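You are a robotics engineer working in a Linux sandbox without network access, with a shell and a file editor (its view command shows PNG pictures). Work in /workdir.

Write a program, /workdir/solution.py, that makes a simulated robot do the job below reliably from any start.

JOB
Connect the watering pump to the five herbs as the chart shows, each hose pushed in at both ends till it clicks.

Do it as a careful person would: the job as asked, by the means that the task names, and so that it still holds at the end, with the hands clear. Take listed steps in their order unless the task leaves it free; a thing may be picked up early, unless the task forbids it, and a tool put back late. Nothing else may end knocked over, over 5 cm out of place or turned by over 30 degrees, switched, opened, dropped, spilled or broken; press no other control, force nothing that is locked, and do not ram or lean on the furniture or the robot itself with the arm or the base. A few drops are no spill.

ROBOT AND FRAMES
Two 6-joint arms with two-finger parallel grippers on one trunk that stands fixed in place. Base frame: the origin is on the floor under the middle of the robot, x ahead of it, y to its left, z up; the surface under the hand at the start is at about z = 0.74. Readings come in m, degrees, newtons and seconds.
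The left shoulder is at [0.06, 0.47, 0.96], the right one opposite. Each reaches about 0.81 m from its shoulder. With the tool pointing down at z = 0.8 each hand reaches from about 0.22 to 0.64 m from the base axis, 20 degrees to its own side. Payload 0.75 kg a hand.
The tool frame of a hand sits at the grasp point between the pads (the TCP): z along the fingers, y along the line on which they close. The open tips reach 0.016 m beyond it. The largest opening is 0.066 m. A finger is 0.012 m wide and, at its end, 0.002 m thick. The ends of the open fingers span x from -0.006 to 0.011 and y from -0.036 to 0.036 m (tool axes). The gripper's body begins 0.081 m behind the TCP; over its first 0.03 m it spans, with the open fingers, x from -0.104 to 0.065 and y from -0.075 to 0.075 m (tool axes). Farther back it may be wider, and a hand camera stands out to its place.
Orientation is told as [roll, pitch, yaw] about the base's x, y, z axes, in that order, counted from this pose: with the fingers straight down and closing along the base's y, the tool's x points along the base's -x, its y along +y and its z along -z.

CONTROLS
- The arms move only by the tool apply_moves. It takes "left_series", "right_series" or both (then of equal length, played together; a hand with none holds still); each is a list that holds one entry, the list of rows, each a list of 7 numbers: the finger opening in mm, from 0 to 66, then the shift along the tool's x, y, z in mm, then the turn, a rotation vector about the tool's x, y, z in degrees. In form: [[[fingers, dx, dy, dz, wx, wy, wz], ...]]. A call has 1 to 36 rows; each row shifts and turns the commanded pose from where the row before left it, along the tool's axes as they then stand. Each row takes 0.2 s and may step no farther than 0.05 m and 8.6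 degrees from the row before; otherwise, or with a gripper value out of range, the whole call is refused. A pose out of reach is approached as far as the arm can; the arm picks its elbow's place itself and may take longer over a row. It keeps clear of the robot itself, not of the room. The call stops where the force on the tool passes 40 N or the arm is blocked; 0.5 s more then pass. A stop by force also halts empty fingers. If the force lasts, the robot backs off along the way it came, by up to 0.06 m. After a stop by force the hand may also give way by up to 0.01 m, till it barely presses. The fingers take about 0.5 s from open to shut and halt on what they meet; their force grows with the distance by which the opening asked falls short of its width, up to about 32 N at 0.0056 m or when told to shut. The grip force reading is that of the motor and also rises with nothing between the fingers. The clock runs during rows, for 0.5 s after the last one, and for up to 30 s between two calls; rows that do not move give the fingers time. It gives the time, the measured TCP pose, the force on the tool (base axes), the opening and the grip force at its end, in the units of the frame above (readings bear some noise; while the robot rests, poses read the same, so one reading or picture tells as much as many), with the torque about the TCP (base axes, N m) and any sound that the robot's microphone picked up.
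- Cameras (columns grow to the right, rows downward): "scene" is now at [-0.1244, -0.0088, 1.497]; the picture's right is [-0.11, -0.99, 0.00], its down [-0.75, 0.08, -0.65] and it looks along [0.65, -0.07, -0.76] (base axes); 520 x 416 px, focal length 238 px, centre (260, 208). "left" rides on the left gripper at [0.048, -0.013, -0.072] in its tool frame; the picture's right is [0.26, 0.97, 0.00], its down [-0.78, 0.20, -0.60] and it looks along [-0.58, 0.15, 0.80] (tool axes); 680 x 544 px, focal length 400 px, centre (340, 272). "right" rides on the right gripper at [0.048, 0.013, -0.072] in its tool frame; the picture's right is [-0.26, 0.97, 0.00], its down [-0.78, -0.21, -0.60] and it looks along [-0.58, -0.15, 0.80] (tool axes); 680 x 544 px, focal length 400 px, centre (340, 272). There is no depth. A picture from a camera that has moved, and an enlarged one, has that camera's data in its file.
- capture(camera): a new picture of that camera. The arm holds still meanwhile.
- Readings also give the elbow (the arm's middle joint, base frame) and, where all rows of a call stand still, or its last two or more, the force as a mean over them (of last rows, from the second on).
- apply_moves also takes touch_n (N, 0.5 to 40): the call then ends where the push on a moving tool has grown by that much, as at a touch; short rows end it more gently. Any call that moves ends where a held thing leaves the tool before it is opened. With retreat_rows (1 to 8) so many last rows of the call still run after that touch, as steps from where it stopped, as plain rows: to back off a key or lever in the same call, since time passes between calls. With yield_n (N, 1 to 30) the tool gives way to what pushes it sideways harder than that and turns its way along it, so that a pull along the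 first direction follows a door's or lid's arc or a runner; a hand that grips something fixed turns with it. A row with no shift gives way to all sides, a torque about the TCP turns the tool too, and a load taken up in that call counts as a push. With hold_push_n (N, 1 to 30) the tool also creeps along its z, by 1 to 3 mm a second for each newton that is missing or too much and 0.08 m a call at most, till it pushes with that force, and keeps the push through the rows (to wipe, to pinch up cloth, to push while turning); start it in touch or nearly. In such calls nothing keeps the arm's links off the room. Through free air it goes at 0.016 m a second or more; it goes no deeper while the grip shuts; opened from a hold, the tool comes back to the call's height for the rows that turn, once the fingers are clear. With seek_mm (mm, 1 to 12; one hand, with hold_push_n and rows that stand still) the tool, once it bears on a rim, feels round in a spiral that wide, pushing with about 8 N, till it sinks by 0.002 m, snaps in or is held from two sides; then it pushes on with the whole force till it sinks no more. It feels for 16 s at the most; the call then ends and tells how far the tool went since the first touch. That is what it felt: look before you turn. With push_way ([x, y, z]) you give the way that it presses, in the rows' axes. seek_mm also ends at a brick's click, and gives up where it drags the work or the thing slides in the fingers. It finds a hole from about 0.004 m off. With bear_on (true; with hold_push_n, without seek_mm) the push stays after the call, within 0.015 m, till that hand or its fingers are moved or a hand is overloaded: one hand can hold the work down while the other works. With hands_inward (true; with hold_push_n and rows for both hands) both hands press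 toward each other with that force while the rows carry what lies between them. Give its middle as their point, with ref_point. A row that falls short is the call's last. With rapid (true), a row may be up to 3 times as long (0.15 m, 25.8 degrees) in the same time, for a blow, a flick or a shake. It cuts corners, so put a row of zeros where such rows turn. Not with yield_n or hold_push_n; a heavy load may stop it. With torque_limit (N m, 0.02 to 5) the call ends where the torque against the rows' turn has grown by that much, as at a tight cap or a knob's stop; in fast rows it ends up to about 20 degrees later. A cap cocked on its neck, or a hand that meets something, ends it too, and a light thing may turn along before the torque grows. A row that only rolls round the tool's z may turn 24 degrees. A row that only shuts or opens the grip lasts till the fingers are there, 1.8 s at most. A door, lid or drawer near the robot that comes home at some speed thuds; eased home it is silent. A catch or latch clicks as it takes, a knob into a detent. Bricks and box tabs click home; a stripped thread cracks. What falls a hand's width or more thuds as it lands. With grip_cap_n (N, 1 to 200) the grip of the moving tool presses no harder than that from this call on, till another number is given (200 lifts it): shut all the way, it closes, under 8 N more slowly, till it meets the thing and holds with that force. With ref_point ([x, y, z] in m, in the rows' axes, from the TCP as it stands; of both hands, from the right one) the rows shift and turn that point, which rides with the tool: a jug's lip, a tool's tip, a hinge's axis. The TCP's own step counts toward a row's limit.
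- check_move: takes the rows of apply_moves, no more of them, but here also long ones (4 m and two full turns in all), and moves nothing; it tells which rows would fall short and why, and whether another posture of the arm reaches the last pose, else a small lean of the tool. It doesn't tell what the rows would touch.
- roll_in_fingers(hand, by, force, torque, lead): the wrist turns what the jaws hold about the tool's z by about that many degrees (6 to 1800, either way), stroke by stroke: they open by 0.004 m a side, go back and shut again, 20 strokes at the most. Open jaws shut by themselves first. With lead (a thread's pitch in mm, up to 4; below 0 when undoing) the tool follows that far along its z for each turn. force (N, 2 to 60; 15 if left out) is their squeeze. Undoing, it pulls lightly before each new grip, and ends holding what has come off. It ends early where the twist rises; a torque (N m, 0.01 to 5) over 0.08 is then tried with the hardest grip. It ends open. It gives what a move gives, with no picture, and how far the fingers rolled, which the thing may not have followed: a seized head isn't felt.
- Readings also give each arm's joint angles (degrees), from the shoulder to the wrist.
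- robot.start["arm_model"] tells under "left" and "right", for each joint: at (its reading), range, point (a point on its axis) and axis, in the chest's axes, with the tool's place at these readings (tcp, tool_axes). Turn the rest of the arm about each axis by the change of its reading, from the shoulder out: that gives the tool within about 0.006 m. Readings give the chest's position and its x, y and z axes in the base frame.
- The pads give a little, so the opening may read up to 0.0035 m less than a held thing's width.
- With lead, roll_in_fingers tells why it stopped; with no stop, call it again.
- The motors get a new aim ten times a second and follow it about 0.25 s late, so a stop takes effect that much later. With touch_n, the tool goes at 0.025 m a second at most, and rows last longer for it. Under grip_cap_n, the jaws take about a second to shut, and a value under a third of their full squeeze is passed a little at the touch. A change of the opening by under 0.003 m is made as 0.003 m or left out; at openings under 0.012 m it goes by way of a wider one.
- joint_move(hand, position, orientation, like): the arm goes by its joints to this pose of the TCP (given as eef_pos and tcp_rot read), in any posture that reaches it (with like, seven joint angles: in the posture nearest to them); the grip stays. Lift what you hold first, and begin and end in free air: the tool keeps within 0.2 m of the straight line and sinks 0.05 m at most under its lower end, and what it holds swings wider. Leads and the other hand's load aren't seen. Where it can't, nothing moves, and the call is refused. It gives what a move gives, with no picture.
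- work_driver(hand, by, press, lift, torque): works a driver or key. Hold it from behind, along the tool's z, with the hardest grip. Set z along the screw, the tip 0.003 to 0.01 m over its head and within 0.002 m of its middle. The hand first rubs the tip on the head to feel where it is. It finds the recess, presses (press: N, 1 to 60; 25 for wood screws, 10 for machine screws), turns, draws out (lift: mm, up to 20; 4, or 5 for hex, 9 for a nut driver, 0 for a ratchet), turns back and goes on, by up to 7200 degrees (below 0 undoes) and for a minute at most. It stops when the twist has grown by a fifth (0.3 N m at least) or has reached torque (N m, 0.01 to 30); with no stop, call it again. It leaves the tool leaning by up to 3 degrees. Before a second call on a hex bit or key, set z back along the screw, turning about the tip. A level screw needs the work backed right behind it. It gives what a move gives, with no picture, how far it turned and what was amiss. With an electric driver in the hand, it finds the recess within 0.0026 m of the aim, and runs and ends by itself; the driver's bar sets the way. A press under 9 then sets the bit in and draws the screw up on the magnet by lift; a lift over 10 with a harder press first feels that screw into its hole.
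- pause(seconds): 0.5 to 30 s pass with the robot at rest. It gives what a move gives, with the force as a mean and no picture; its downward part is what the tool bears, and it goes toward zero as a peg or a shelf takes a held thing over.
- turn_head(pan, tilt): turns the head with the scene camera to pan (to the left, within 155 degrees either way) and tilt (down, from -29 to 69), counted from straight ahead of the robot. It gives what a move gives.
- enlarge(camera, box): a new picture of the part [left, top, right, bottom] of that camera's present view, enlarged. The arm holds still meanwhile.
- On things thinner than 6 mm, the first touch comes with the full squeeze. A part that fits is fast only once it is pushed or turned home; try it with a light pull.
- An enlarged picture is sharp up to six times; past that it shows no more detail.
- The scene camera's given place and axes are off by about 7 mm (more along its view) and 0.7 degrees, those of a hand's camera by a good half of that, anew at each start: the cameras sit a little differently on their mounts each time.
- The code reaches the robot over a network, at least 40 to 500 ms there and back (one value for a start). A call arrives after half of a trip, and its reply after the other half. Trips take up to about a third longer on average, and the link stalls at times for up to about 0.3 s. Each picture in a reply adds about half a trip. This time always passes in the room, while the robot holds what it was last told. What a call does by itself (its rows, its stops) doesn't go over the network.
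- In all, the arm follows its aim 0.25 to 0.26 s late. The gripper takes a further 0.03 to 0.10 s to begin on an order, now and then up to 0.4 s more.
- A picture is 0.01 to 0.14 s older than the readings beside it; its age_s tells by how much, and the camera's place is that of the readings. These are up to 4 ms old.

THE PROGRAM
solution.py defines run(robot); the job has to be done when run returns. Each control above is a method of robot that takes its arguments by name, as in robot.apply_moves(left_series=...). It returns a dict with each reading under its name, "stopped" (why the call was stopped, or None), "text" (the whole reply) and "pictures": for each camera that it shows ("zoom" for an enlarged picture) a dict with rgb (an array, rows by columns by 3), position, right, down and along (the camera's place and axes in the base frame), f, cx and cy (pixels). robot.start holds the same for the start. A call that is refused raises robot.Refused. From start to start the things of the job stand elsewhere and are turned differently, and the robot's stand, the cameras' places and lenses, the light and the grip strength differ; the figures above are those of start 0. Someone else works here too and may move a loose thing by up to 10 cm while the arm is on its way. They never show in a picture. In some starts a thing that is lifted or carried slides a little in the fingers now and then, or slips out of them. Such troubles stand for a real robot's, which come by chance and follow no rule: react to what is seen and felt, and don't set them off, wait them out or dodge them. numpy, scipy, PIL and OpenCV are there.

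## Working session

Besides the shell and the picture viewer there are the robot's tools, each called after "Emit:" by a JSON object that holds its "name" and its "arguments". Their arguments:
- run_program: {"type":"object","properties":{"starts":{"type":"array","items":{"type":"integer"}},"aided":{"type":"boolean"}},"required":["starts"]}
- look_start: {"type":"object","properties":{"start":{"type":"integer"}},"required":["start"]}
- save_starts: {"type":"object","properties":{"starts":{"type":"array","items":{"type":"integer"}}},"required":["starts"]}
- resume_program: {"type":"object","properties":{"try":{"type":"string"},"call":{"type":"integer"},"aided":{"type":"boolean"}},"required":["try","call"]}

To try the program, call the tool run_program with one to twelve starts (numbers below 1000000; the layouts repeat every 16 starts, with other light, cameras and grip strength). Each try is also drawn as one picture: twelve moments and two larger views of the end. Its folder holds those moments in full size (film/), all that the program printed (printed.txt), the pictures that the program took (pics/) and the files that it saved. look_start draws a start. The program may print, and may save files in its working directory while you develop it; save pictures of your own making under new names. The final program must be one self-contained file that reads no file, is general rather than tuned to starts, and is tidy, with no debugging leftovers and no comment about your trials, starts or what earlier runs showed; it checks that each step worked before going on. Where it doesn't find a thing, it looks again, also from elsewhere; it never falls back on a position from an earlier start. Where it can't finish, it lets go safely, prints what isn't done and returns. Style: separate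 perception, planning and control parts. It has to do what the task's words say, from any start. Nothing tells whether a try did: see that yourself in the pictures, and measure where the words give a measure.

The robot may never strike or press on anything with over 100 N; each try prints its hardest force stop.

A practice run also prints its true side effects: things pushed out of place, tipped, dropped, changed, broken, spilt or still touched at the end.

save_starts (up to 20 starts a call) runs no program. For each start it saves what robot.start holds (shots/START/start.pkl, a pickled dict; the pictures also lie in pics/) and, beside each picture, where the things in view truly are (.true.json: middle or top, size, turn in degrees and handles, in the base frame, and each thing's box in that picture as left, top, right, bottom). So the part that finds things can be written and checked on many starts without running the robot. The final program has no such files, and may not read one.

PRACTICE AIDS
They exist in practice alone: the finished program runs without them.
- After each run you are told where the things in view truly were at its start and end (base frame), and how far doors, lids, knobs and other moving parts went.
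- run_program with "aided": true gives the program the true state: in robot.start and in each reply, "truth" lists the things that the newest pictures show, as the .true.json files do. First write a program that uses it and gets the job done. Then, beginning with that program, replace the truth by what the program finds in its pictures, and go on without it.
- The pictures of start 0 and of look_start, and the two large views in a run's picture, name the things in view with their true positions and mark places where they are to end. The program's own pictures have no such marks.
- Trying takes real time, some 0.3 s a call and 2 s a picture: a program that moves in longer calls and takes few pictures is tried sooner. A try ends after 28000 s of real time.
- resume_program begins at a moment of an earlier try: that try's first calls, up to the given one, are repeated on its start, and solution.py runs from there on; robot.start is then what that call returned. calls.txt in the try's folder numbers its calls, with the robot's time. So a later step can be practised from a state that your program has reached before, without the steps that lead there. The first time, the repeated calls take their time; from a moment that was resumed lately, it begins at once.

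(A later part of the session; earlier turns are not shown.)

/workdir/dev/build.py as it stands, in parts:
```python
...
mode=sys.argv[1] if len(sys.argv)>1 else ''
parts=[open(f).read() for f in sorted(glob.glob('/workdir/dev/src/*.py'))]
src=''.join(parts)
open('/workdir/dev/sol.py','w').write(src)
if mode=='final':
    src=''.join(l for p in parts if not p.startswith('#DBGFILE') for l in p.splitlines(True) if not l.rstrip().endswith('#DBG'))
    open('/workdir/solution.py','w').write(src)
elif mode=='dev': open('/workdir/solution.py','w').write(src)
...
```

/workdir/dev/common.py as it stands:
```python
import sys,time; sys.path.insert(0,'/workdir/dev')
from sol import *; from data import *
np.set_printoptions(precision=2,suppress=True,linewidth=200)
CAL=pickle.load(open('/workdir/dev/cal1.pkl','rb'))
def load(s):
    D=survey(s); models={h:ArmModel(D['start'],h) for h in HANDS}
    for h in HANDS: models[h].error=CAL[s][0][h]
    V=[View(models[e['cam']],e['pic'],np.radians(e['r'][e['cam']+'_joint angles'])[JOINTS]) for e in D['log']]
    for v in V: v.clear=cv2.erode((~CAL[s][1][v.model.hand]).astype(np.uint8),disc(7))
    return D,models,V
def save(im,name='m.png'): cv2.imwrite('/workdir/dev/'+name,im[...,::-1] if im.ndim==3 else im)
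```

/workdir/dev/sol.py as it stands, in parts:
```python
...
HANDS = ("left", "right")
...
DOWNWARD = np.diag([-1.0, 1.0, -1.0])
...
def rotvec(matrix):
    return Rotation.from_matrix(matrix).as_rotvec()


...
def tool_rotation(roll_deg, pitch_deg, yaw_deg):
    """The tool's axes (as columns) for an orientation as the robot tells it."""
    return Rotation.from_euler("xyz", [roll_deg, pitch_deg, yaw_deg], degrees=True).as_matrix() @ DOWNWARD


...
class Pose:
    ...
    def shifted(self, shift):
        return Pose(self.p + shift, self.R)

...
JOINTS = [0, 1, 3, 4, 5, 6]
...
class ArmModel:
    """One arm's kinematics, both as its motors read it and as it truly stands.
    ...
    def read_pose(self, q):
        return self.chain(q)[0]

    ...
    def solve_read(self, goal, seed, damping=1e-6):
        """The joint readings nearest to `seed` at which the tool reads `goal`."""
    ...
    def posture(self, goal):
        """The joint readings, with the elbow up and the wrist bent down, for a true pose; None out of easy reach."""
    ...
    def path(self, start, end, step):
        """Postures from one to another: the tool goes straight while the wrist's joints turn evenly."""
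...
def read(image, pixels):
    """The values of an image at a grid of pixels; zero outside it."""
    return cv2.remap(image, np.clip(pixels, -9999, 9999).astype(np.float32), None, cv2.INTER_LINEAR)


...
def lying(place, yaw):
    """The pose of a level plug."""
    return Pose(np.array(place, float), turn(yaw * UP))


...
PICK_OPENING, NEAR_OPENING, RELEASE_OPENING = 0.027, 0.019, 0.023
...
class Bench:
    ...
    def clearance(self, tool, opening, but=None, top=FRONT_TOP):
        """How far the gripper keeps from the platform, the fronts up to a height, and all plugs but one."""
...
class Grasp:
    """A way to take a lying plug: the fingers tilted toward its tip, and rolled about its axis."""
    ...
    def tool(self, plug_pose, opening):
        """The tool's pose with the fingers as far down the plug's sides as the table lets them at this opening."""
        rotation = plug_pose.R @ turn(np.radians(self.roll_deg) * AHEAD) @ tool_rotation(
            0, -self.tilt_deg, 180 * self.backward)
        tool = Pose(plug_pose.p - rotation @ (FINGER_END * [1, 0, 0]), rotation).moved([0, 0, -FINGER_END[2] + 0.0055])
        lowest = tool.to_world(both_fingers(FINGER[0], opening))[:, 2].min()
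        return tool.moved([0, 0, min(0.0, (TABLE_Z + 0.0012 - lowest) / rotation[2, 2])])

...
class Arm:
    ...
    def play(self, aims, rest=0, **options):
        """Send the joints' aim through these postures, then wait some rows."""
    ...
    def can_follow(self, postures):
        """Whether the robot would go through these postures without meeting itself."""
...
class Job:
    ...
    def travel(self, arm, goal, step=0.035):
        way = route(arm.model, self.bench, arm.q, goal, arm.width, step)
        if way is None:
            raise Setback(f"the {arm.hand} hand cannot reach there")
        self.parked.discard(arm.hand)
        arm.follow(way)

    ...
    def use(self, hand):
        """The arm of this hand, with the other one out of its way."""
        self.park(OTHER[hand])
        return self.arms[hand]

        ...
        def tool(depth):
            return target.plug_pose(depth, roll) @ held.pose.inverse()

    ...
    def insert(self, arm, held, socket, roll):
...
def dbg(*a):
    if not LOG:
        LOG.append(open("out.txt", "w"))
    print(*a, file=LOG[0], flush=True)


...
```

View /workdir/runs/017_start0/film.png

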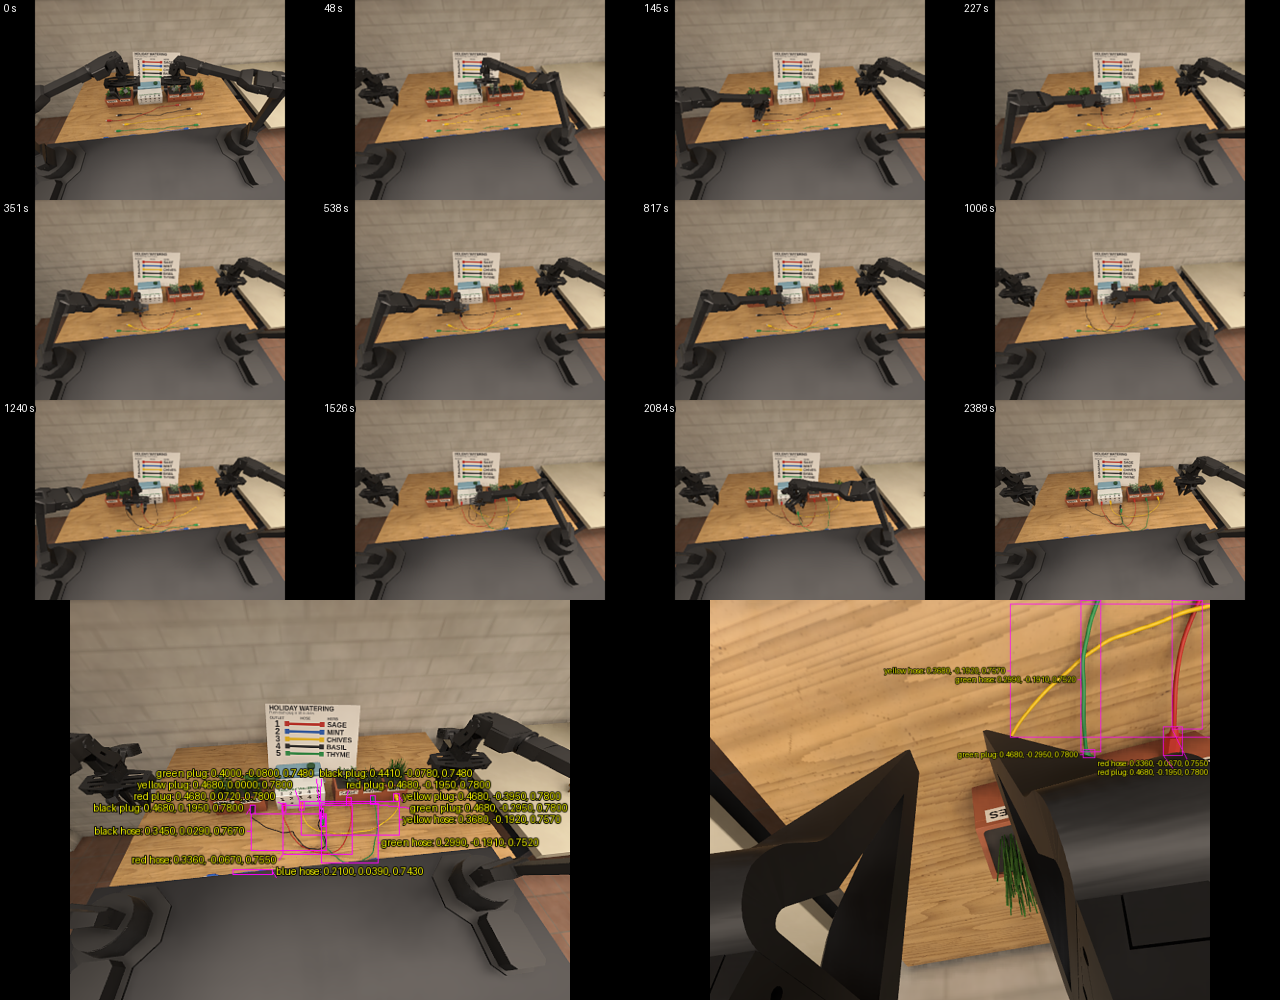

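```bash
cd /workdir/runs/017_start0; ls -l --time-style=full-iso solution.py out.txt film.png; grep -n -E "PLAN|DONE|SETBACK|check|laid|^roll|^grip" out.txt | cut -c1-230 | awk '!s[$0]++' | head -80
```

```text
-rw-r--r-- 1 agent agent 1172957 1970-01-01 00:00:00.000000000 +0000 film.png
-rw-r--r-- 1 agent agent   94816 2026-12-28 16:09:11.943529527 +0000 out.txt
-rw-r--r-- 1 agent agent   68812 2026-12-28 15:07:59.578186868 +0000 solution.py
6:PLAN red [ 483.4 -190.   780. ] [ 443.  -215.6  748. ] Grasp(hand='right', tilt_deg=27, roll_deg=18, backward=False) t 29.9 76.5
10:grip 0.0156 x 2.5 z 15.1 tilt 27.0
12:roll 0 cost 0.0
32:DONE red
34:PLAN red [479.9  76.9 780. ] [341.6 283.6 748. ] Grasp(hand='left', tilt_deg=27, roll_deg=0, backward=False) t 138.9 137.1
38:grip 0.0147 x 3.8 z 10.7 tilt 27.0
40:roll 0 cost 0.5
134:SETBACK the red plug does not go in
142:PLAN red [479.9  76.9 780. ] [414.4  86.4 748. ] Grasp(hand='left', tilt_deg=27, roll_deg=0, backward=False) t 336.0 137.1
146:grip 0.0147 x 4.2 z 9.8 tilt 27.0
148:roll 0 cost 0.2
252:SETBACK the left arm stopped: stopped in row 3 (left hand): the arm was blocked; the commanded pose is now the measured one
254:PLAN red [479.9  76.9 780. ] [413.   87.4 748. ] Grasp(hand='left', tilt_deg=27, roll_deg=0, backward=False) t 523.7 137.1
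258:grip 0.0147 x 4.4 z 11.7 tilt 27.0
260:roll 0 cost 0.0
356:SETBACK the red plug does not go in
358:PLAN red [479.9  76.9 780. ] [410.6  88.  748. ] Grasp(hand='left', tilt_deg=27, roll_deg=0, backward=False) t 701.6 137.1
362:grip 0.0147 x 4.1 z 10.8 tilt 27.0
364:roll 0 cost 0.0
466:DONE red
468:PLAN black [478.2 200.  780. ] [390.4 253.4 748. ] Grasp(hand='left', tilt_deg=27, roll_deg=0, backward=False) t 883.0 137.1
472:grip 0.0147 x 2.5 z 11.1 tilt 27.0
474:roll 0 cost 0.0
493:DONE black
495:PLAN black [481.4 -31.2 780. ] [ 396.4 -278.4  748. ] Grasp(hand='right', tilt_deg=27, roll_deg=0, backward=False) t 938.0 940.2
499:grip 0.0147 x 4.5 z 10.7 tilt 27.0
501:roll 0 cost 0.1
564:SETBACK the right arm stopped: stopped in row 3 (right hand): the arm was blocked; the commanded pose is now the measured one
572:PLAN black [481.4 -31.2 780. ] [406.6 -37.  748. ] Grasp(hand='right', tilt_deg=27, roll_deg=0, backward=False) t 938.0 1086.1
576:grip 0.0147 x 2.6 z 10.7 tilt 27.0
578:roll 0 cost 0.1
628:DONE black
630:PLAN yellow [ 486.5 -390.4  780. ] [ 339.4 -363.   748. ] Grasp(hand='right', tilt_deg=27, roll_deg=0, backward=False) t 938.0 1185.1
634:grip 0.0147 x 4.1 z 12.0 tilt 27.0
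636:roll -16 cost 0.9
654:DONE yellow
656:PLAN yellow [480.9   4.8 780. ] [256.4  84.6 748. ] Grasp(hand='right', tilt_deg=27, roll_deg=0, backward=False) t 1244.1 1237.0
660:grip 0.015 x 8.3 z 12.1 tilt 27.0
662:roll 8 cost 1.3
709:DONE yellow
711:PLAN green [ 484.9 -290.3  780. ] [ 251.  -311.6  748. ] Grasp(hand='right', tilt_deg=27, roll_deg=-10, backward=False) t 1244.1 1346.8
715:grip 0.0154 x 3.6 z 13.0 tilt 27.0
717:roll -8 cost 0.2
791:DONE green
793:PLAN green [481.7 -67.2 780. ] [261.  149.6 748. ] Grasp(hand='right', tilt_deg=27, roll_deg=0, backward=False) t 1497.5 1491.8
797:grip 0.0147 x 3.2 z 11.1 tilt 27.0
799:roll 0 cost 0.0
902:SETBACK the green plug does not go in
908:PLAN green [481.7 -67.2 780. ] [407.6 -69.6 748. ] Grasp(hand='right', tilt_deg=27, roll_deg=0, backward=False) t 1721.7 1703.7
912:grip 0.0156 x 3.0 z 10.4 tilt 27.0
914:roll 0 cost 0.0
915:laid [407.5 -21.  754.4]
917:PLAN green [481.7 -67.2 780. ] [397.4 -16.6 748. ] Grasp(hand='right', tilt_deg=27, roll_deg=0, backward=False) t 1721.7 1755.7
921:grip 0.015 x 7.2 z 13.2 tilt 27.0
923:roll 0 cost 0.0
924:laid [380.8 -24.4 752.4]
926:PLAN green [481.7 -67.2 780. ] [371.6 -18.  748. ] Grasp(hand='right', tilt_deg=27, roll_deg=0, backward=False) t 1721.7 1790.7
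930:grip 0.0154 x 4.2 z 9.9 tilt 27.0
932:roll 0 cost 1.1
1033:SETBACK the green plug does not go in
1035:PLAN green [481.7 -67.2 780. ] [403.  -64.6 748. ] Grasp(hand='right', tilt_deg=27, roll_deg=0, backward=False) t 1721.7 1980.0
1039:grip 0.015 x 5.8 z 10.3 tilt 27.0
1041:roll 0 cost 1.0
1042:laid [406.1 -99.8 750.2]
1044:PLAN green [481.7 -67.2 780. ] [ 409.4 -103.   748. ] Grasp(hand='right', tilt_deg=27, roll_deg=0, backward=False) t 1721.7 2016.4
1048:grip 0.0147 x 2.6 z 11.0 tilt 27.0
1050:roll 0 cost 0.0
1051:laid [407.7 -47.4 754.1]
1053:PLAN green [481.7 -67.2 780. ] [404.4 -43.6 748. ] Grasp(hand='right', tilt_deg=27, roll_deg=0, backward=False) t 1721.7 2048.9
1057:grip 0.0156 x 3.9 z 10.3 tilt 27.0
1059:roll -32 cost inf
1060:laid [370.6 -39.2 752.3]
1062:PLAN green [481.7 -67.2 780. ] [375.6 -46.4 748. ] Grasp(hand='right', tilt_deg=27, roll_deg=0, backward=False) t 1721.7 2084.3
1066:grip 0.0154 x 5.2 z 13.6 tilt 27.0
1068:roll 0 cost 0.9
1135:SETBACK the right arm stopped: stopped in row 3 (right hand): the arm was blocked; the commanded pose is now the measured one
1137:check left hand would fall short: row 17 (row 17: the arm would meet the robot's body; short by 0.028 m and 0.0 degrees; no clear posture reaches the last pose from here; it does with the tool turned by [-8.0, 10.0, 7.0] degr
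1138:check left hand would fall short: row 16 (row 16: the arm would meet the robot's body; short by 0.018 m and 0.0 degrees; no clear posture reaches the last pose from here; it does with the tool turned by [-9.0, 10.0, 7.0] degr
1139:check left hand would fall short: row 17 (row 17: the arm would meet the robot's body; short by 0.066 m and 0.0 degrees; no clear posture reaches the last pose from here; it does with the tool turned by [-19.0, 20.0, 11.0] de
1140:check left hand would fall short: row 16 (row 16: the arm would meet the robot's body; short by 0.044 m and 0.0 degrees; no clear posture reaches the last pose from here; it does with the tool turned by [-10.0, 11.0, 4.0] deg
```

```bash
cd /workdir/runs/017_start0; grep -n -i "pop" out.txt calls.txt | head; sed -n 578,656p out.txt | grep -v "^sight None" | cut -c1-150; head -c 1500 calls.txt
```

```text
roll 0 cost 0.1
held x 3.5 z 10.3 tilt 31.0 q 0.36 w 0.0147 | truth-est [-0.8 -4.5 -0.1] yaw -173.0 tilt 94 pitch -0.0
held x 2.9 z 11.0 tilt 31.0 q 0.36 w 0.0147 | truth-est [-1.7 -4.6  0.2] yaw -169.0 tilt 94 pitch 0.1
sight [0.  0.2 0.2] fused [0.2 0.2 0.1]
held x 2.8 z 11.5 tilt 29.0 q 0.35 w 0.0147 | truth-est [-1.7 -4.6  0.7] yaw -172.0 tilt 95 pitch 2.4
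sight [0.2 0.2 0.5] fused [0.4 0.1 0.3]
  glide [-9.3 -0.5 -0.7]
  glide [-6.7  0.4  0.1]
  glide [-2.9  1.8  1.7]
  glide [-3.4 -1.2 -0.8]
  glide [-3.2 -0.  -1.2]
  glide [-1.5 -0.1 -0.1]
  enter [-1.2  0.8  0.9] [-5.5, -7.8, 1.6]
  enter [0.1 2.6 0.9] [-6.6, -7.9, 1.5]
  enter [0.2 3.1 0.5] [-9.3, -4.0, 2.3]
held x 2.4 z 12.0 tilt 29.0 q 0.37 w 0.0147 | truth-est [-2.5 -4.   0.9] yaw -160.0 tilt 93 pitch 0.2
held x 3.1 z 10.7 tilt 31.0 q 0.36 w 0.0147 | truth-est [-1.5 -3.9 -0.2] yaw -161.0 tilt 93 pitch -1.7
sight [0.  0.  0.4] fused [0.4 0.  0.2]
held x 3.1 z 10.8 tilt 31.0 q 0.37 w 0.0147 | truth-est [-0.7 -4.7  0.2] yaw -173.0 tilt 94 pitch -0.1
sight [0.4 0.2 0.2] fused [0.4 0.2 0.2]
  glide [-9.9 -0.1 -0.8]
  glide [-7.6 -0.4 -0.1]
  glide [-4.  -0.3  1. ]
  glide [-2.5  0.8  0. ]
  glide [-2.   0.7 -1.8]
  glide [-2.8 -0.9 -3.4]
  enter [-2.  -4.8 -3.8] [-0.2, -1.7, -2.6]
  enter [-0.1 -2.8 -0.7] [-4.8, -4.5, -0.7]
  enter [ 0.2 -1.8 -0.4] [-4.7, 0.3, -1.2]
held x 3.4 z 10.3 tilt 31.0 q 0.37 w 0.0147 | truth-est [-0.3 -4.5  0.3] yaw -173.0 tilt 94 pitch -0.2
held x 3.1 z 10.7 tilt 31.0 q 0.37 w 0.0147 | truth-est [-1.3 -4.2  0.8] yaw -175.0 tilt 95 pitch 0.3
sight [0.  0.1 0.5] fused [0.4 0.1 0.3]
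held x 2.7 z 11.9 tilt 29.0 q 0.34 w 0.0147 | truth-est [-1.7 -4.1  1.3] yaw -170.0 tilt 94 pitch 2.1
sight [0.4 0.  0.4] fused [0.5 0.  0.3]
  glide [-10.3  -0.1   0.5]
  glide [-7.4 -0.2 -1.7]
  glide [-3.1  0.2  0.1]
  enter [ 0.5 -0.4  0. ] [-5.4, -6.5, 1.9]
  enter [ 2.7  0.2 -0.7] [-6.8, -7.0, 1.5]
  enter [ 4.3  0.3 -0.5] [-9.2, -6.9, -0.2]
  push 4 [ 4.4  0.2 -0.4] [-9.0, -6.7, 0.3] []
  push 8 [ 5.9  0.6 -0.7] [-10.8, -6.5, -1.4] []
  push 12 [ 7.4  0.7 -0.6] [-10.7, -0.9, -2.7] []
  push 16 [ 8.6  0.7 -0.8] [-16.0, -3.4, -3.0] []
  push 20 [11.9  0.8 -1.1] [-17.3, -0.9, -3.5] []
  push 24 [13.8  1.3 -1.3] [-28.0, -6.7, -2.6] ['heard: snap']
  relaxed [13.6  0.1 -0.3] [-0.8, -0.7, 1.5] ['heard: snap']
DONE black
locate yellow [ 339.6 -363.   748. ] [('yel', 339, -363, 0.79), ('gre', 250, -313, 0.77)]
PLAN yellow [ 486.5 -390.4  780. ] [ 339.4 -363.   748. ] Grasp(hand='right', tilt_deg=27, roll_deg=0, backward=False) t 938.0 1185.1
pick sees [0. 0. 0.] yaw -82.0 q 0.82 | truth-est [-6.4 -4.   0. ] yaw 8.0 tilt 90
pick sees [ 0.  -0.2  0. ] yaw -82.0 q 0.81 | truth-est [-6.4 -3.8  0. ] yaw 8.0 tilt 90
down [-0.  -0.   0.6]
grip 0.0147 x 4.1 z 12.0 tilt 27.0
held x 3.5 z 11.9 tilt 26.0 q 0.45 w 0.0147 | truth-est [-5.2 -4.  -0.1] yaw 172.0 tilt 90 pitch 1.3
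roll -16 cost 0.9
held x 3.8 z 11.9 tilt 26.0 q 0.47 w 0.0147 | truth-est [-6.4 -3.7 -0.6] yaw 85.0 tilt 89 pitch -0.2
held x 3.8 z 11.9 tilt 26.0 q 0.49 w 0.0147 | truth-est [-6.4 -4.4 -0.6] yaw 86.0 tilt 89 pitch -0.2
sight [0.  0.3 1.2] fused [1.  0.  0.7]
held x 3.8 z 11.9 tilt 26.0 q 0.50 w 0.0147 | truth-est [-6.8 -4.6 -0.5] yaw 86.0 tilt 89 pitch 0.2
sight [1.  0.  0.9] fused [ 1.1 -0.   0.7]
  glide [-10.2  -0.2  -0.2]
  glide [-5.4 -0.1  0.5]
  glide [-4.4 -0.5  0.7]
  glide [-4.1 -0.4 -0. ]
  enter [1.6 0.1 0.6] [-6.3, -0.9, 3.6]
  enter [4.6 0.1 0.5] [-9.1, -0.5, 3.0]
  push 4 [6.2 0.3 0.6] [-6.9, -0.6, -0.1] []
  push 8 [7.9 0.3 0.6] [-11.3, -0.2, 0.9] []
  push 12 [9.8 0.3 0.5] [-13.8, -0.6, -0.8] []
  push 16 [12.3  0.3  0.3] [-19.7, -1.0, -1.2] ['heard: snap']
  relaxed [12.2  0.1  0.4] [-2.4, 1.2, 1.6] ['heard: snap']
DONE yellow
locate yellow [307.8  98.2 740. ] [('yel', 256, 84, 0.68), ('yel', 256, 83, 0.64), ('gre', 258, 238, 0.87), ('gre', 258, 238, 0.87)]
PLAN yellow [480.9   4.8 780. ] [256.4  84.6 748. ] Grasp(hand='right', tilt_deg=27, roll_deg=0, backward=False) t 1244.1 1237.0
1 2.4 s apply_moves
2 3.8 s apply_moves
3 4.1 s capture
4 6.7 s apply_moves
5 7.0 s capture
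6 9.1 s apply_moves
7 9.4 s capture
8 13.6 s apply_moves
9 14.0 s capture
10 16.4 s apply_moves
11 16.7 s capture
12 19.3 s apply_moves
13 19.6 s capture
14 22.3 s apply_moves
15 22.6 s capture
16 24.6 s apply_moves
17 25.0 s capture
18 26.8 s apply_moves
19 28.7 s apply_moves
20 29.9 s apply_moves
21 32.8 s apply_moves
22 33.1 s capture
23 35.6 s apply_moves
24 36.0 s capture
25 38.0 s apply_moves
26 38.3 s capture
27 42.6 s apply_moves
28 43.0 s capture
29 45.4 s apply_moves
30 45.7 s capture
31 48.5 s apply_moves
32 48.8 s capture
33 51.4 s apply_moves
34 51.7 s capture
35 53.7 s apply_moves
36 54.1 s capture
37 55.9 s apply_moves
38 57.7 s apply_moves
39 76.5 s apply_moves
40 76.8 s capture
41 77.6 s check_move
42 82.7 s apply_moves
43 83.0 s capture
44 85.0 s apply_moves
45 85.4 s capture
46 87.1 s apply_moves
47 88.6 s apply_moves
48 89.8 s apply_moves
49 91.1 s apply_moves
50 92.9 s apply_moves
51 94.2 s apply_moves
52 96.0 s apply_moves
53 97.7 s apply_moves
54 99.5 s apply_moves
55 99.9 s capture
56 104.0 s apply_moves
57 104.3 s capture
58 106.5 s apply_moves
59 106.8 s capture
60 108.5 s apply_moves
61 108.9 s capture
62 110.4 s apply_moves
63 111.6 s apply_moves
64 112.8 s apply_moves
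65 114.3 s apply_moves
66 115.8 s apply_moves
67 117.2 s apply_moves
68 118.7 s apply_moves
69 120.1 s apply_moves
70 121.5 s apply_moves
71 123.0 s apply_moves
72 124.5 s apply_moves
73 126.0
```

```bash
cd /workdir/dev; cat > explib.py <<'E'


import pickle
def job_of(robot):
    J=Job(robot)
    for h in HANDS: J.models[h].error=np.array(ERR[h])
    return J
def rpy(R): return Rotation.from_matrix(R@DOWNWARD).as_euler('xyz',degrees=True)
E
cat > mkexp.py <<'E'
# usage: mkexp.py exp.py start  -> solution.py = src + known calibration + experiment
import sys,pickle,glob,numpy as np
c=pickle.load(open('/workdir/dev/cal1.pkl','rb'))
src=''.join(open(f).read() for f in sorted(glob.glob('/workdir/dev/src/*.py')))
open('/workdir/dev/sol.py','w').write(src)
s=int(sys.argv[2])
pre='\n\nERR='+repr({h:c[s][0][h].tolist() for h in ('left','right')})+'\n'
open('/workdir/solution.py','w').write(src+pre+open('/workdir/dev/explib.py').read()+open(sys.argv[1]).read())
E
cat > e1.py <<'E'
def run(robot):
    J=job_of(robot); a=J.use('left'); m=a.model; L=[]
    a.opening=0.0
    g=Pose(np.array([0.42,0.077,0.83]),tool_rotation(0,-27,0)); J.travel(a,g)
    def go(tag,aims,rest=1):
        a.play(aims,rest=rest); L.append((tag,a.reading['time'],a.aim.copy(),a.q.copy(),np.array(a.reading['left_joint angles'])[JOINTS],a.reading['left_wrist_force']))
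    for i in range(3): go('still',[])
    for j,d,n in ((0,.1,9),(1,.2,9),(2,.15,9),(4,.1,7),(3,.1,7)):
        for sgn in (1,-1):
            for i in range(n): go('J%d'%j,[a.aim+sgn*np.radians(d)*np.eye(6)[j]])
    for i in range(2): go('still',[],rest=10)
    def line(v,n): return [m.solve_read(a.command.shifted(np.array(v)*(k+1)/n),a.aim) for k in range(n)]
    for rep,(n,rest) in enumerate(((1,1),(6,1),(1,6))):
        go('back',line([-0.036,0,0],3))
        for i in range(12): go('line%d'%rep,line([0.003,0,0],n),rest)
    pickle.dump(L,open('L.pkl','wb'))
    # how near the platform the robot lets the hand go
    J.travel(a,Pose(np.array([0.30,0.3,0.88]),tool_rotation(0,-20,90)))
    for y in (0.32,0.1):
      for tilt,roll,op,bk in ((27,0,.027,0),(27,18,.027,0),(27,18,.066,0),(27,32,.027,0),(12,22,.027,0),(0,22,.027,0),(0,32,.027,0),(-12,32,.027,0),(0,40,.027,0),(0,32,.027,1)):
        lo,hi=0.17,0.29; a.opening=op
        if m.posture(Grasp('left',tilt,roll,bk).tool(lying([0.23,y,0.748],np.pi/2),op)) is None: dbg(y,tilt,roll,bk,'none'); continue
        for it in range(6):
            x=(lo+hi)/2; t=Grasp('left',tilt,roll,bk).tool(lying([x,y,0.748],np.pi/2),PICK_OPENING)
            q=m.posture(t); q0=m.posture(t.shifted([0.05,0,0.1]))
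            ok=q is not None and q0 is not None and a.can_follow(m.path(a.q,q0,0.1)[-30:]+[q])
            if ok: hi=x
            else: lo=x
        t=Grasp('left',tilt,roll,bk).tool(lying([hi,y,0.748],np.pi/2),PICK_OPENING); r=m.read_pose(m.posture(t)+a.sag)
        dbg('LIM',y,tilt,roll,op,bk,'x %.3f'%hi,'read',r.p*1000,rpy(r.R),'clear true %.1f read %.1f read-open %.1f'%tuple(1000*J.bench.clearance(p,o) for p,o in ((t,op),(r,op),(r,0.066))))
E
python mkexp.py e1.py 0
```

```text
(no output)
```

Emit:
{"name": "run_program", "arguments": {"starts": [0], "aided": true}}

```text
start 0: the program ran to its end; ended at 237 s after 249 calls; force stops 0; side effects: none; picture: runs/018_start0/film.png
truly, at the start (base frame, m): red hose middle [0.392, 0.049, 0.744]; red plug middle [0.351, 0.32, 0.748], turned 5.0 degrees; red plug middle [0.438, -0.221, 0.748], turned 19.0 degrees; blue hose middle [0.219, 0.039, 0.743]; blue plug middle [0.215, 0.318, 0.748], turned 16.0 degrees; blue plug middle [0.224, -0.239, 0.748], turned 34.0 degrees; yellow hose middle [0.319, -0.089, 0.743]; yellow plug middle [0.305, 0.189, 0.748], turned 18.0 degrees; yellow plug middle [0.333, -0.368, 0.748], turned 26.0 degrees; black hose middle [0.38, -0.028, 0.743]; black plug middle [0.392, 0.248, 0.748], turned 27.0 degrees; black plug middle [0.391, -0.304, 0.748], turned 19.0 degrees; green hose middle [0.252, -0.039, 0.743]; green plug middle [0.259, 0.24, 0.748], turned 17.0 degrees; green plug middle [0.245, -0.317, 0.748], turned 15.0 degrees
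truly, at the end (base frame, m): red hose middle [0.392, 0.049, 0.744]; red plug middle [0.351, 0.32, 0.748], turned 5.0 degrees; red plug middle [0.438, -0.221, 0.748], turned 19.0 degrees; blue hose middle [0.219, 0.039, 0.743]; blue plug middle [0.215, 0.318, 0.748], turned 16.0 degrees; blue plug middle [0.224, -0.239, 0.748], turned 34.0 degrees; yellow hose middle [0.319, -0.089, 0.743]; yellow plug middle [0.305, 0.189, 0.748], turned 18.0 degrees; yellow plug middle [0.333, -0.368, 0.748], turned 26.0 degrees; black hose middle [0.38, -0.028, 0.743]; black plug middle [0.392, 0.248, 0.748], turned 27.0 degrees; black plug middle [0.391, -0.304, 0.748], turned 19.0 degrees; green hose middle [0.252, -0.039, 0.743]; green plug middle [0.259, 0.24, 0.748], turned 17.0 degrees; green plug middle [0.245, -0.317, 0.748], turned 15.0 degrees
```

```bash
cd /workdir/runs/018_start0; grep -v "^check" out.txt; python - <<'E'
import pickle,numpy as np
np.set_printoptions(precision=2,suppress=True,linewidth=200,sign=' ',floatmode='fixed')
L=pickle.load(open('L.pkl','rb')); a0,q0=L[0][2],L[0][3]
for i,(tag,t,aim,q,ang,F) in enumerate(L):
    if tag[0]=='J' and tag in('J0','J1','J4') or tag=='still': print(tag,'%.2f'%np.degrees(aim-a0)[int(tag[1]) if tag[0]=='J' else 0],np.degrees(q-q0))
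E
```

```text
LIM 0.32 27 0 0.027 0 x 0.256 read [254.5 319.1 756.9] [  1.6 -25.9  87.2] clear true 10.2 read 8.1 read-open 8.1
LIM 0.32 27 18 0.027 0 x 0.193 read [196.8 316.7 760.8] [ 20.8 -23.7  78.9] clear true -3.1 read -4.4 read-open -22.2
LIM 0.32 27 18 0.066 0 x 0.193 read [196.8 316.7 760.8] [ 20.8 -23.7  78.9] clear true -21.0 read -22.2 read-open -22.2
LIM 0.32 27 32 0.027 0 x 0.177 read [187.6 314.8 762. ] [ 35.3 -20.3  73.4] clear true -4.6 read -5.1 read-open -21.5
LIM 0.32 12 22 0.027 0 x 0.183 read [189.7 321.3 761.3] [22.2 -9.4 83.6] clear true -4.6 read -5.3 read-open -22.4
LIM 0.32 0 22 0.027 0 x 0.181 read [188.2 325.6 760.2] [21.1  1.3 88.2] clear true -4.7 read -5.1 read-open -22.4
LIM 0.32 0 32 0.027 0 x 0.174 read [184.3 325.4 760.8] [31.1  1.7 88.4] clear true -8.4 read -7.5 read-open -24.1
LIM 0.32 -12 32 0.027 0 x 0.176 read [186.3 330.3 760.6] [31.1 11.5 94.7] clear true -6.5 read -5.1 read-open -22.0
LIM 0.32 0 40 0.027 0 x 0.172 read [185.7 325.2 760.8] [39.1  2.1 88.7] clear true -7.3 read -6.6 read-open -21.8
LIM 0.32 0 32 0.027 1 x 0.174 read [185.3 316.6 760.1] [-31.1  -1.8 -91.5] clear true -8.4 read -6.2 read-open -22.9
LIM 0.1 27 0 0.027 0 x 0.254 read [254.5  99.  755.4] [  1.7 -25.9  86.9] clear true 8.4 read 8.2 read-open 8.2
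LIM 0.1 27 18 0.027 0 x 0.189 read [194.3  96.2 759.5] [ 21.1 -23.6  78.8] clear true -6.8 read -6.6 read-open -24.4
LIM 0.1 27 18 0.066 0 x 0.189 read [194.3  96.2 759.5] [ 21.1 -23.6  78.8] clear true -24.2 read -24.4 read-open -24.4
LIM 0.1 27 32 0.027 0 x 0.177 read [188.9  94.2 760.8] [ 35.6 -20.1  73.3] clear true -4.6 read -3.9 read-open -20.3
LIM 0.1 12 22 0.027 0 x 0.181 read [188.9 100.6 760.1] [22.6 -9.2 83.6] clear true -6.5 read -5.8 read-open -23.0
LIM 0.1 0 22 0.027 0 x 0.179 read [187.4 104.6 759.3] [21.4  1.7 88.3] clear true -6.5 read -5.4 read-open -22.9
LIM 0.1 0 32 0.027 0 x 0.174 read [185.7 104.5 760. ] [31.4  2.1 88.7] clear true -8.4 read -6.0 read-open -22.7
LIM 0.1 -12 32 0.027 0 x 0.172 read [184.8 109.4 759.9] [31.3 11.9 95. ] clear true -10.2 read -6.7 read-open -23.5
LIM 0.1 0 40 0.027 0 x 0.172 read [187.3 104.4 760.1] [39.3  2.3 89. ] clear true -7.3 read -5.0 read-open -20.1
LIM 0.1 0 32 0.027 1 x 0.172 read [184.9  95.6 759.3] [-31.4  -2.1 -91.3] clear true -10.2 read -6.7 read-open -23.3
still 0.00 [ 0.00  0.00  0.00  0.00  0.00  0.00]
still 0.00 [-0.01  0.01  0.03 -0.02 -0.04  0.02]
still 0.00 [-0.01  0.01  0.06 -0.04 -0.07  0.04]
J0 0.10 [-0.00  0.04  0.09 -0.06 -0.11  0.09]
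J0 0.20 [-0.03  0.05  0.06  0.07 -0.03  0.06]
J0 0.30 [ 0.01  0.09  0.01 -0.28  0.07  0.25]
J0 0.40 [-0.02  0.08  0.08 -0.33  0.06  0.18]
J0 0.50 [ 0.16  0.08  0.13 -0.35  0.01  0.19]
J0 0.60 [ 0.16  0.08  0.18 -0.37 -0.03  0.23]
J0 0.70 [ 0.16  0.08  0.23 -0.40 -0.07  0.26]
J0 0.80 [ 0.41  0.14  0.13 -0.42  0.06  0.49]
J0 0.90 [ 0.40  0.12  0.17  0.03 -0.01  0.08]
J0 0.80 [ 0.41  0.11  0.25  0.02 -0.10  0.03]
J0 0.70 [ 0.40  0.10  0.26  0.04 -0.14 -0.08]
J0 0.60 [ 0.43  0.14  0.21 -0.10  0.17 -0.14]
J0 0.50 [ 0.42  0.12  0.26 -0.11  0.15 -0.13]
J0 0.40 [ 0.39  0.16  0.20 -0.14  0.25 -0.14]
J0 0.30 [ 0.38  0.18  0.16 -0.15  0.30 -0.07]
J0 0.20 [ 0.18  0.13  0.23 -0.16  0.28 -0.04]
J0 0.10 [ 0.10  0.11  0.27 -0.13  0.18 -0.05]
J0 0.00 [ 0.02  0.16  0.24 -0.21  0.01 -0.05]
J1 0.20 [-0.00  0.21  0.15 -0.28 -0.10 -0.03]
J1 0.40 [-0.04  0.14  0.31 -0.28  0.03 -0.04]
J1 0.60 [-0.05  0.32  0.27 -0.23 -0.03  0.06]
J1 0.80 [-0.08  0.37  0.29 -0.32 -0.27  0.21]
J1 1.00 [-0.08  0.67  0.34 -0.40 -0.14  0.39]
J1 1.20 [-0.04  0.76  0.40 -0.51 -0.20  0.46]
J1 1.40 [-0.11  0.85  0.54 -0.42 -0.53  0.33]
J1 1.60 [-0.11  1.19  0.50 -0.40 -0.21  0.23]
J1 1.80 [-0.13  1.34  0.54 -0.34 -0.40  0.15]
J1 1.60 [-0.13  1.36  0.56 -0.45 -0.23  0.24]
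J1 1.40 [-0.11  1.28  0.66 -0.27 -0.04  0.04]
J1 1.20 [-0.14  1.39  0.53 -0.06 -0.11  0.04]
J1 1.00 [-0.16  1.37  0.55  0.19 -0.00 -0.25]
J1 0.80 [-0.17  1.37  0.48  0.10 -0.02 -0.31]
J1 0.60 [-0.16  1.31  0.50  0.15  0.28 -0.26]
J1 0.40 [-0.16  1.30  0.52 -0.23 -0.18  0.11]
J1 0.20 [-0.14  1.27  0.53 -0.27 -0.07  0.14]
J1 0.00 [-0.17  1.23  0.47 -0.05  0.30  0.01]
J4 0.10 [-0.30  0.76  0.59 -0.34  0.00  0.17]
J4 0.20 [-0.28  0.75  0.57 -0.41 -0.09  0.23]
J4 0.30 [-0.26  0.74  0.55 -0.40 -0.06  0.23]
J4 0.40 [-0.27  0.72  0.53 -0.38 -0.03  0.19]
J4 0.50 [-0.29  0.73  0.50 -0.19  0.55  0.03]
J4 0.60 [-0.29  0.69  0.56 -0.28  0.41  0.10]
J4 0.70 [-0.29  0.66  0.54 -0.22  0.36  0.04]
J4 0.60 [-0.30  0.66  0.52 -0.20  0.37  0.01]
J4 0.50 [-0.26  0.64  0.55 -0.35  0.35  0.15]
J4 0.40 [-0.27  0.64  0.50 -0.32  0.39  0.12]
J4 0.30 [-0.29  0.60  0.48 -0.22  0.60  0.08]
J4 0.20 [-0.27  0.60  0.45 -0.34  0.61  0.18]
J4 0.10 [-0.31  0.57  0.42 -0.26  0.54  0.07]
J4 0.00 [-0.30  0.61  0.32 -0.19 -0.13  0.01]
still 0.00 [-0.33  0.42  0.37  0.04 -0.01  0.14]
still 0.00 [-0.34  0.41  0.35  0.06  0.01  0.10]
```

```bash
cd /workdir/runs/018_start0; python - <<'E'
import sys; sys.path.insert(0,'/workdir/dev')
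from common import *
np.set_printoptions(precision=2,suppress=True,linewidth=200,sign=' ',floatmode='fixed')
st=pickle.load(open('/workdir/shots/0/start.pkl','rb')); m=ArmModel(st,'left')
L=pickle.load(open('L.pkl','rb')); a0,q0=L[0][2],L[0][3]
print(np.degrees(q0),np.degrees(a0-q0))
for i,(tag,t,aim,q,ang,F) in enumerate(L):
    A,Q=m.read_pose(aim),m.read_pose(q)
    if tag[0] in 'lb' or tag=='J3': print(tag,'lagq',np.degrees(aim-q),'raw',(np.degrees(aim)-ang)[3:],'lag',(A.p-Q.p)*1000,np.degrees(rotvec(A.R@Q.R.T)))
E
```

```text
[ 56.00  35.91  86.53 -29.76  44.79  71.64] [-0.38  0.00  0.62 -0.59 -0.23  0.28]
J3 lagq [-0.07 -0.61  0.32 -0.32 -0.12  0.30] raw [-0.25 -0.14  0.23] lag [ 1.01  0.62  4.33] [-0.32 -0.41  0.11]
J3 lagq [-0.09 -0.59  0.31 -0.54 -0.09  0.34] raw [-0.55 -0.14  0.33] lag [ 1.60  0.96  4.43] [-0.20 -0.55  0.06]
J3 lagq [-0.08 -0.59  0.33 -0.45 -0.10  0.36] raw [-0.45 -0.14  0.33] lag [ 1.28  0.89  4.23] [-0.25 -0.48  0.11]
J3 lagq [-0.07 -0.57  0.30 -0.36 -0.10  0.37] raw [-0.35 -0.14  0.33] lag [ 1.07  0.73  4.02] [-0.30 -0.41  0.17]
J3 lagq [-0.08 -0.58  0.33 -0.26 -0.12  0.37] raw [-0.25 -0.04  0.33] lag [ 0.86  0.76  3.92] [-0.34 -0.34  0.22]
J3 lagq [-0.06 -0.54  0.24 -0.37  0.11  0.34] raw [-0.35  0.06  0.33] lag [ 1.05  1.10  4.02] [-0.13 -0.39  0.21]
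J3 lagq [-0.04 -0.54  0.28 -0.43  0.05  0.48] raw [-0.35  0.06  0.33] lag [ 0.93  1.03  3.92] [-0.18 -0.42  0.26]
J3 lagq [-0.06 -0.48  0.15 -0.47  0.06  0.30] raw [-0.45  0.06  0.43] lag [ 1.54  0.70  4.12] [-0.13 -0.49  0.11]
J3 lagq [-0.05 -0.48  0.17 -0.58  0.05  0.33] raw [-0.55  0.06  0.43] lag [ 1.66  0.76  4.12] [-0.08 -0.56  0.05]
J3 lagq [-0.06 -0.43  0.17 -0.34 -0.14  0.27] raw [-0.25 -0.14  0.23] lag [ 1.27  0.13  3.52] [-0.30 -0.41  0.07]
J3 lagq [-0.06 -0.41  0.15 -0.44 -0.13  0.28] raw [-0.35 -0.14  0.23] lag [ 1.48  0.09  3.53] [-0.25 -0.48  0.01]
J3 lagq [-0.06 -0.40  0.15 -0.55 -0.15  0.29] raw [-0.45 -0.24  0.23] lag [ 1.70  0.16  3.53] [-0.20 -0.55 -0.04]
J3 lagq [-0.08 -0.38  0.11 -0.49 -0.10  0.15] raw [-0.55 -0.24  0.23] lag [ 1.81  0.22  3.53] [-0.15 -0.52 -0.10]
J3 lagq [-0.08 -0.40  0.19 -0.61 -0.20  0.09] raw [-0.65 -0.24  0.23] lag [ 1.92  0.38  3.44] [-0.10 -0.59 -0.25]
back lagq [ 0.07 -1.10  0.69 -0.48 -0.19  0.34] raw [-0.59 -0.33  0.41] lag [-0.18  0.58  6.74] [-0.46 -0.57 -0.13]
line0 lagq [-0.25 -0.84  0.25 -0.34 -0.17 -0.12] raw [-0.43 -0.20  0.03] lag [ 2.82  0.58  6.53] [-0.46 -0.57 -0.13]
line0 lagq [-0.15 -0.56 -0.19 -0.37 -0.12 -0.07] raw [-0.27 -0.16 -0.05] lag [ 3.22 -1.52  6.34] [-0.56 -0.66 -0.17]
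line0 lagq [-0.22 -0.32 -0.21 -0.27 -0.05 -0.04] raw [-0.31 -0.12  0.07] lag [ 3.22 -0.52  4.23] [-0.37 -0.47  0.01]
line0 lagq [-0.29 -0.06 -0.40 -0.33 -0.05 -0.03] raw [-0.35 -0.17 -0.01] lag [ 4.12 -0.52  2.93] [-0.28 -0.48  0.06]
line0 lagq [-0.24  0.16 -0.29 -0.45 -0.08  0.04] raw [-0.38 -0.12  0.01] lag [ 3.42  0.18  0.53] [-0.00 -0.40 -0.01]
line0 lagq [-0.25  0.45 -0.42 -0.45 -0.04  0.00] raw [-0.41 -0.06 -0.08] lag [ 3.52  0.28 -1.36] [ 0.18 -0.31 -0.02]
line0 lagq [-0.20  0.37 -0.23 -0.52 -0.12  0.14] raw [-0.44 -0.10  0.04] lag [ 2.82  0.58 -1.56] [ 0.18 -0.31 -0.02]
line0 lagq [-0.22  0.59 -0.58 -0.44 -0.02  0.02] raw [-0.37 -0.04 -0.04] lag [ 3.62 -0.32 -1.86] [ 0.18 -0.31 -0.02]
line0 lagq [-0.26  0.50 -0.46 -0.45 -0.07 -0.01] raw [-0.39 -0.07 -0.02] lag [ 3.72  0.28 -1.66] [ 0.18 -0.31 -0.02]
line0 lagq [-0.30  0.46 -0.33 -0.49 -0.16  0.02] raw [-0.41 -0.10 -0.01] lag [ 3.72  0.78 -1.86] [ 0.18 -0.31 -0.02]
line0 lagq [-0.18  0.42 -0.29 -0.51 -0.12  0.15] raw [-0.44 -0.12  0.11] lag [ 2.82  0.38 -1.76] [ 0.18 -0.31 -0.02]
line0 lagq [-0.22  0.25 -0.27 -0.43 -0.01 -0.01] raw [-0.45 -0.04  0.03] lag [ 3.02  0.78 -0.46] [ 0.18 -0.31 -0.02]
back lagq [ 0.18 -0.91  0.56 -0.53 -0.19  0.50] raw [-0.59 -0.23  0.61] lag [-0.68 -0.32  5.74] [-0.46 -0.57 -0.13]
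line1 lagq [-0.13 -0.65  0.13 -0.43 -0.08  0.08] raw [-0.43 -0.10  0.13] lag [ 2.22 -0.02  5.53] [-0.37 -0.57 -0.09]
line1 lagq [-0.21 -0.36 -0.32 -0.30 -0.04 -0.06] raw [-0.27 -0.06 -0.05] lag [ 3.62 -1.22  5.14] [-0.46 -0.57 -0.03]
line1 lagq [-0.35 -0.11 -0.36 -0.29 -0.16 -0.11] raw [-0.31 -0.12 -0.03] lag [ 4.42 -0.52  3.14] [-0.37 -0.47  0.01]
line1 lagq [-0.39  0.13 -0.36 -0.34 -0.15 -0.21] raw [-0.25 -0.07 -0.21] lag [ 4.52  0.28  1.14] [-0.09 -0.39 -0.05]
line1 lagq [-0.47  0.37 -0.44 -0.34 -0.11 -0.22] raw [-0.28 -0.12 -0.19] lag [ 5.02  0.98 -0.66] [ 0.09 -0.30  0.03]
line1 lagq [-0.45  0.38 -0.25 -0.45 -0.26 -0.23] raw [-0.41 -0.26 -0.28] lag [ 4.62  1.48 -1.56] [ 0.18 -0.31 -0.12]
line1 lagq [-0.53  0.40 -0.38 -0.36 -0.25 -0.31] raw [-0.34 -0.20 -0.36] lag [ 5.32  1.28 -1.16] [ 0.09 -0.30 -0.07]
line1 lagq [-0.67  0.45 -0.42 -0.37 -0.23 -0.43] raw [-0.27 -0.14 -0.44] lag [ 6.42  2.18 -1.37] [ 0.18 -0.31 -0.02]
line1 lagq [-0.68  0.61 -0.59 -0.35 -0.27 -0.55] raw [-0.29 -0.17 -0.52] lag [ 6.82  1.58 -1.96] [ 0.18 -0.31 -0.12]
line1 lagq [-0.58  0.49 -0.55 -0.32 -0.16 -0.51] raw [-0.31 -0.10 -0.41] lag [ 6.02  1.38 -1.16] [ 0.18 -0.31 -0.12]
line1 lagq [-0.74  0.37 -0.38 -0.34 -0.23 -0.54] raw [-0.34 -0.22 -0.59] lag [ 6.82  2.78 -0.96] [ 0.18 -0.31 -0.02]
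line1 lagq [-0.71  0.54 -0.87 -0.15  0.01 -0.66] raw [-0.25 -0.14 -0.57] lag [ 7.42  1.18 -0.16] [ 0.09 -0.30  0.03]
back lagq [-0.26 -1.03  0.37 -0.28 -0.21 -0.20] raw [-0.39 -0.13 -0.09] lag [ 2.62  0.68  7.54] [-0.55 -0.56 -0.17]
line2 lagq [-0.57 -0.73 -0.13 -0.16 -0.08 -0.63] raw [-0.23 -0.10 -0.57] lag [ 5.62  0.78  7.23] [-0.46 -0.57 -0.13]
line2 lagq [-0.71 -0.39 -0.56 -0.21 -0.10 -0.58] raw [-0.17 -0.06 -0.65] lag [ 7.72 -0.02  6.54] [-0.56 -0.66  0.03]
line2 lagq [-0.65 -0.16 -0.54 -0.25 -0.15 -0.59] raw [-0.11 -0.12 -0.63] lag [ 7.02  0.08  4.54] [-0.37 -0.57 -0.09]
line2 lagq [-0.70  0.09 -0.44 -0.24 -0.18 -0.60] raw [-0.15 -0.07 -0.61] lag [ 6.72  1.38  1.74] [-0.09 -0.39 -0.05]
line2 lagq [-0.69  0.35 -0.52 -0.22 -0.21 -0.54] raw [-0.28 -0.22 -0.49] lag [ 6.62  1.38 -0.17] [ 0.00 -0.30 -0.01]
line2 lagq [-0.73  0.57 -0.65 -0.17 -0.12 -0.67] raw [-0.21 -0.16 -0.58] lag [ 6.92  1.68 -1.47] [ 0.19 -0.21 -0.02]
line2 lagq [-0.63  0.69 -0.83 -0.30 -0.06 -0.51] raw [-0.24 -0.10 -0.56] lag [ 6.92  0.78 -1.56] [ 0.18 -0.31 -0.02]
line2 lagq [-0.68  0.67 -0.78 -0.16 -0.08 -0.64] raw [-0.27 -0.14 -0.54] lag [ 6.82  1.18 -1.77] [ 0.19 -0.21 -0.02]
line2 lagq [-0.59  0.65 -0.85 -0.21 -0.14 -0.65] raw [-0.19 -0.07 -0.62] lag [ 6.62  0.18 -1.16] [ 0.09 -0.30 -0.17]
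line2 lagq [-0.69  0.55 -0.64 -0.29 -0.18 -0.64] raw [-0.21 -0.10 -0.61] lag [ 6.92  1.58 -1.26] [ 0.18 -0.31 -0.12]
line2 lagq [-0.70  0.55 -0.60 -0.30 -0.22 -0.62] raw [-0.24 -0.12 -0.59] lag [ 6.92  1.78 -1.46] [ 0.18 -0.31 -0.12]
line2 lagq [-0.66  0.64 -0.72 -0.31 -0.14 -0.51] raw [-0.25 -0.04 -0.57] lag [ 6.92  1.48 -1.66] [ 0.18 -0.31 -0.02]
```

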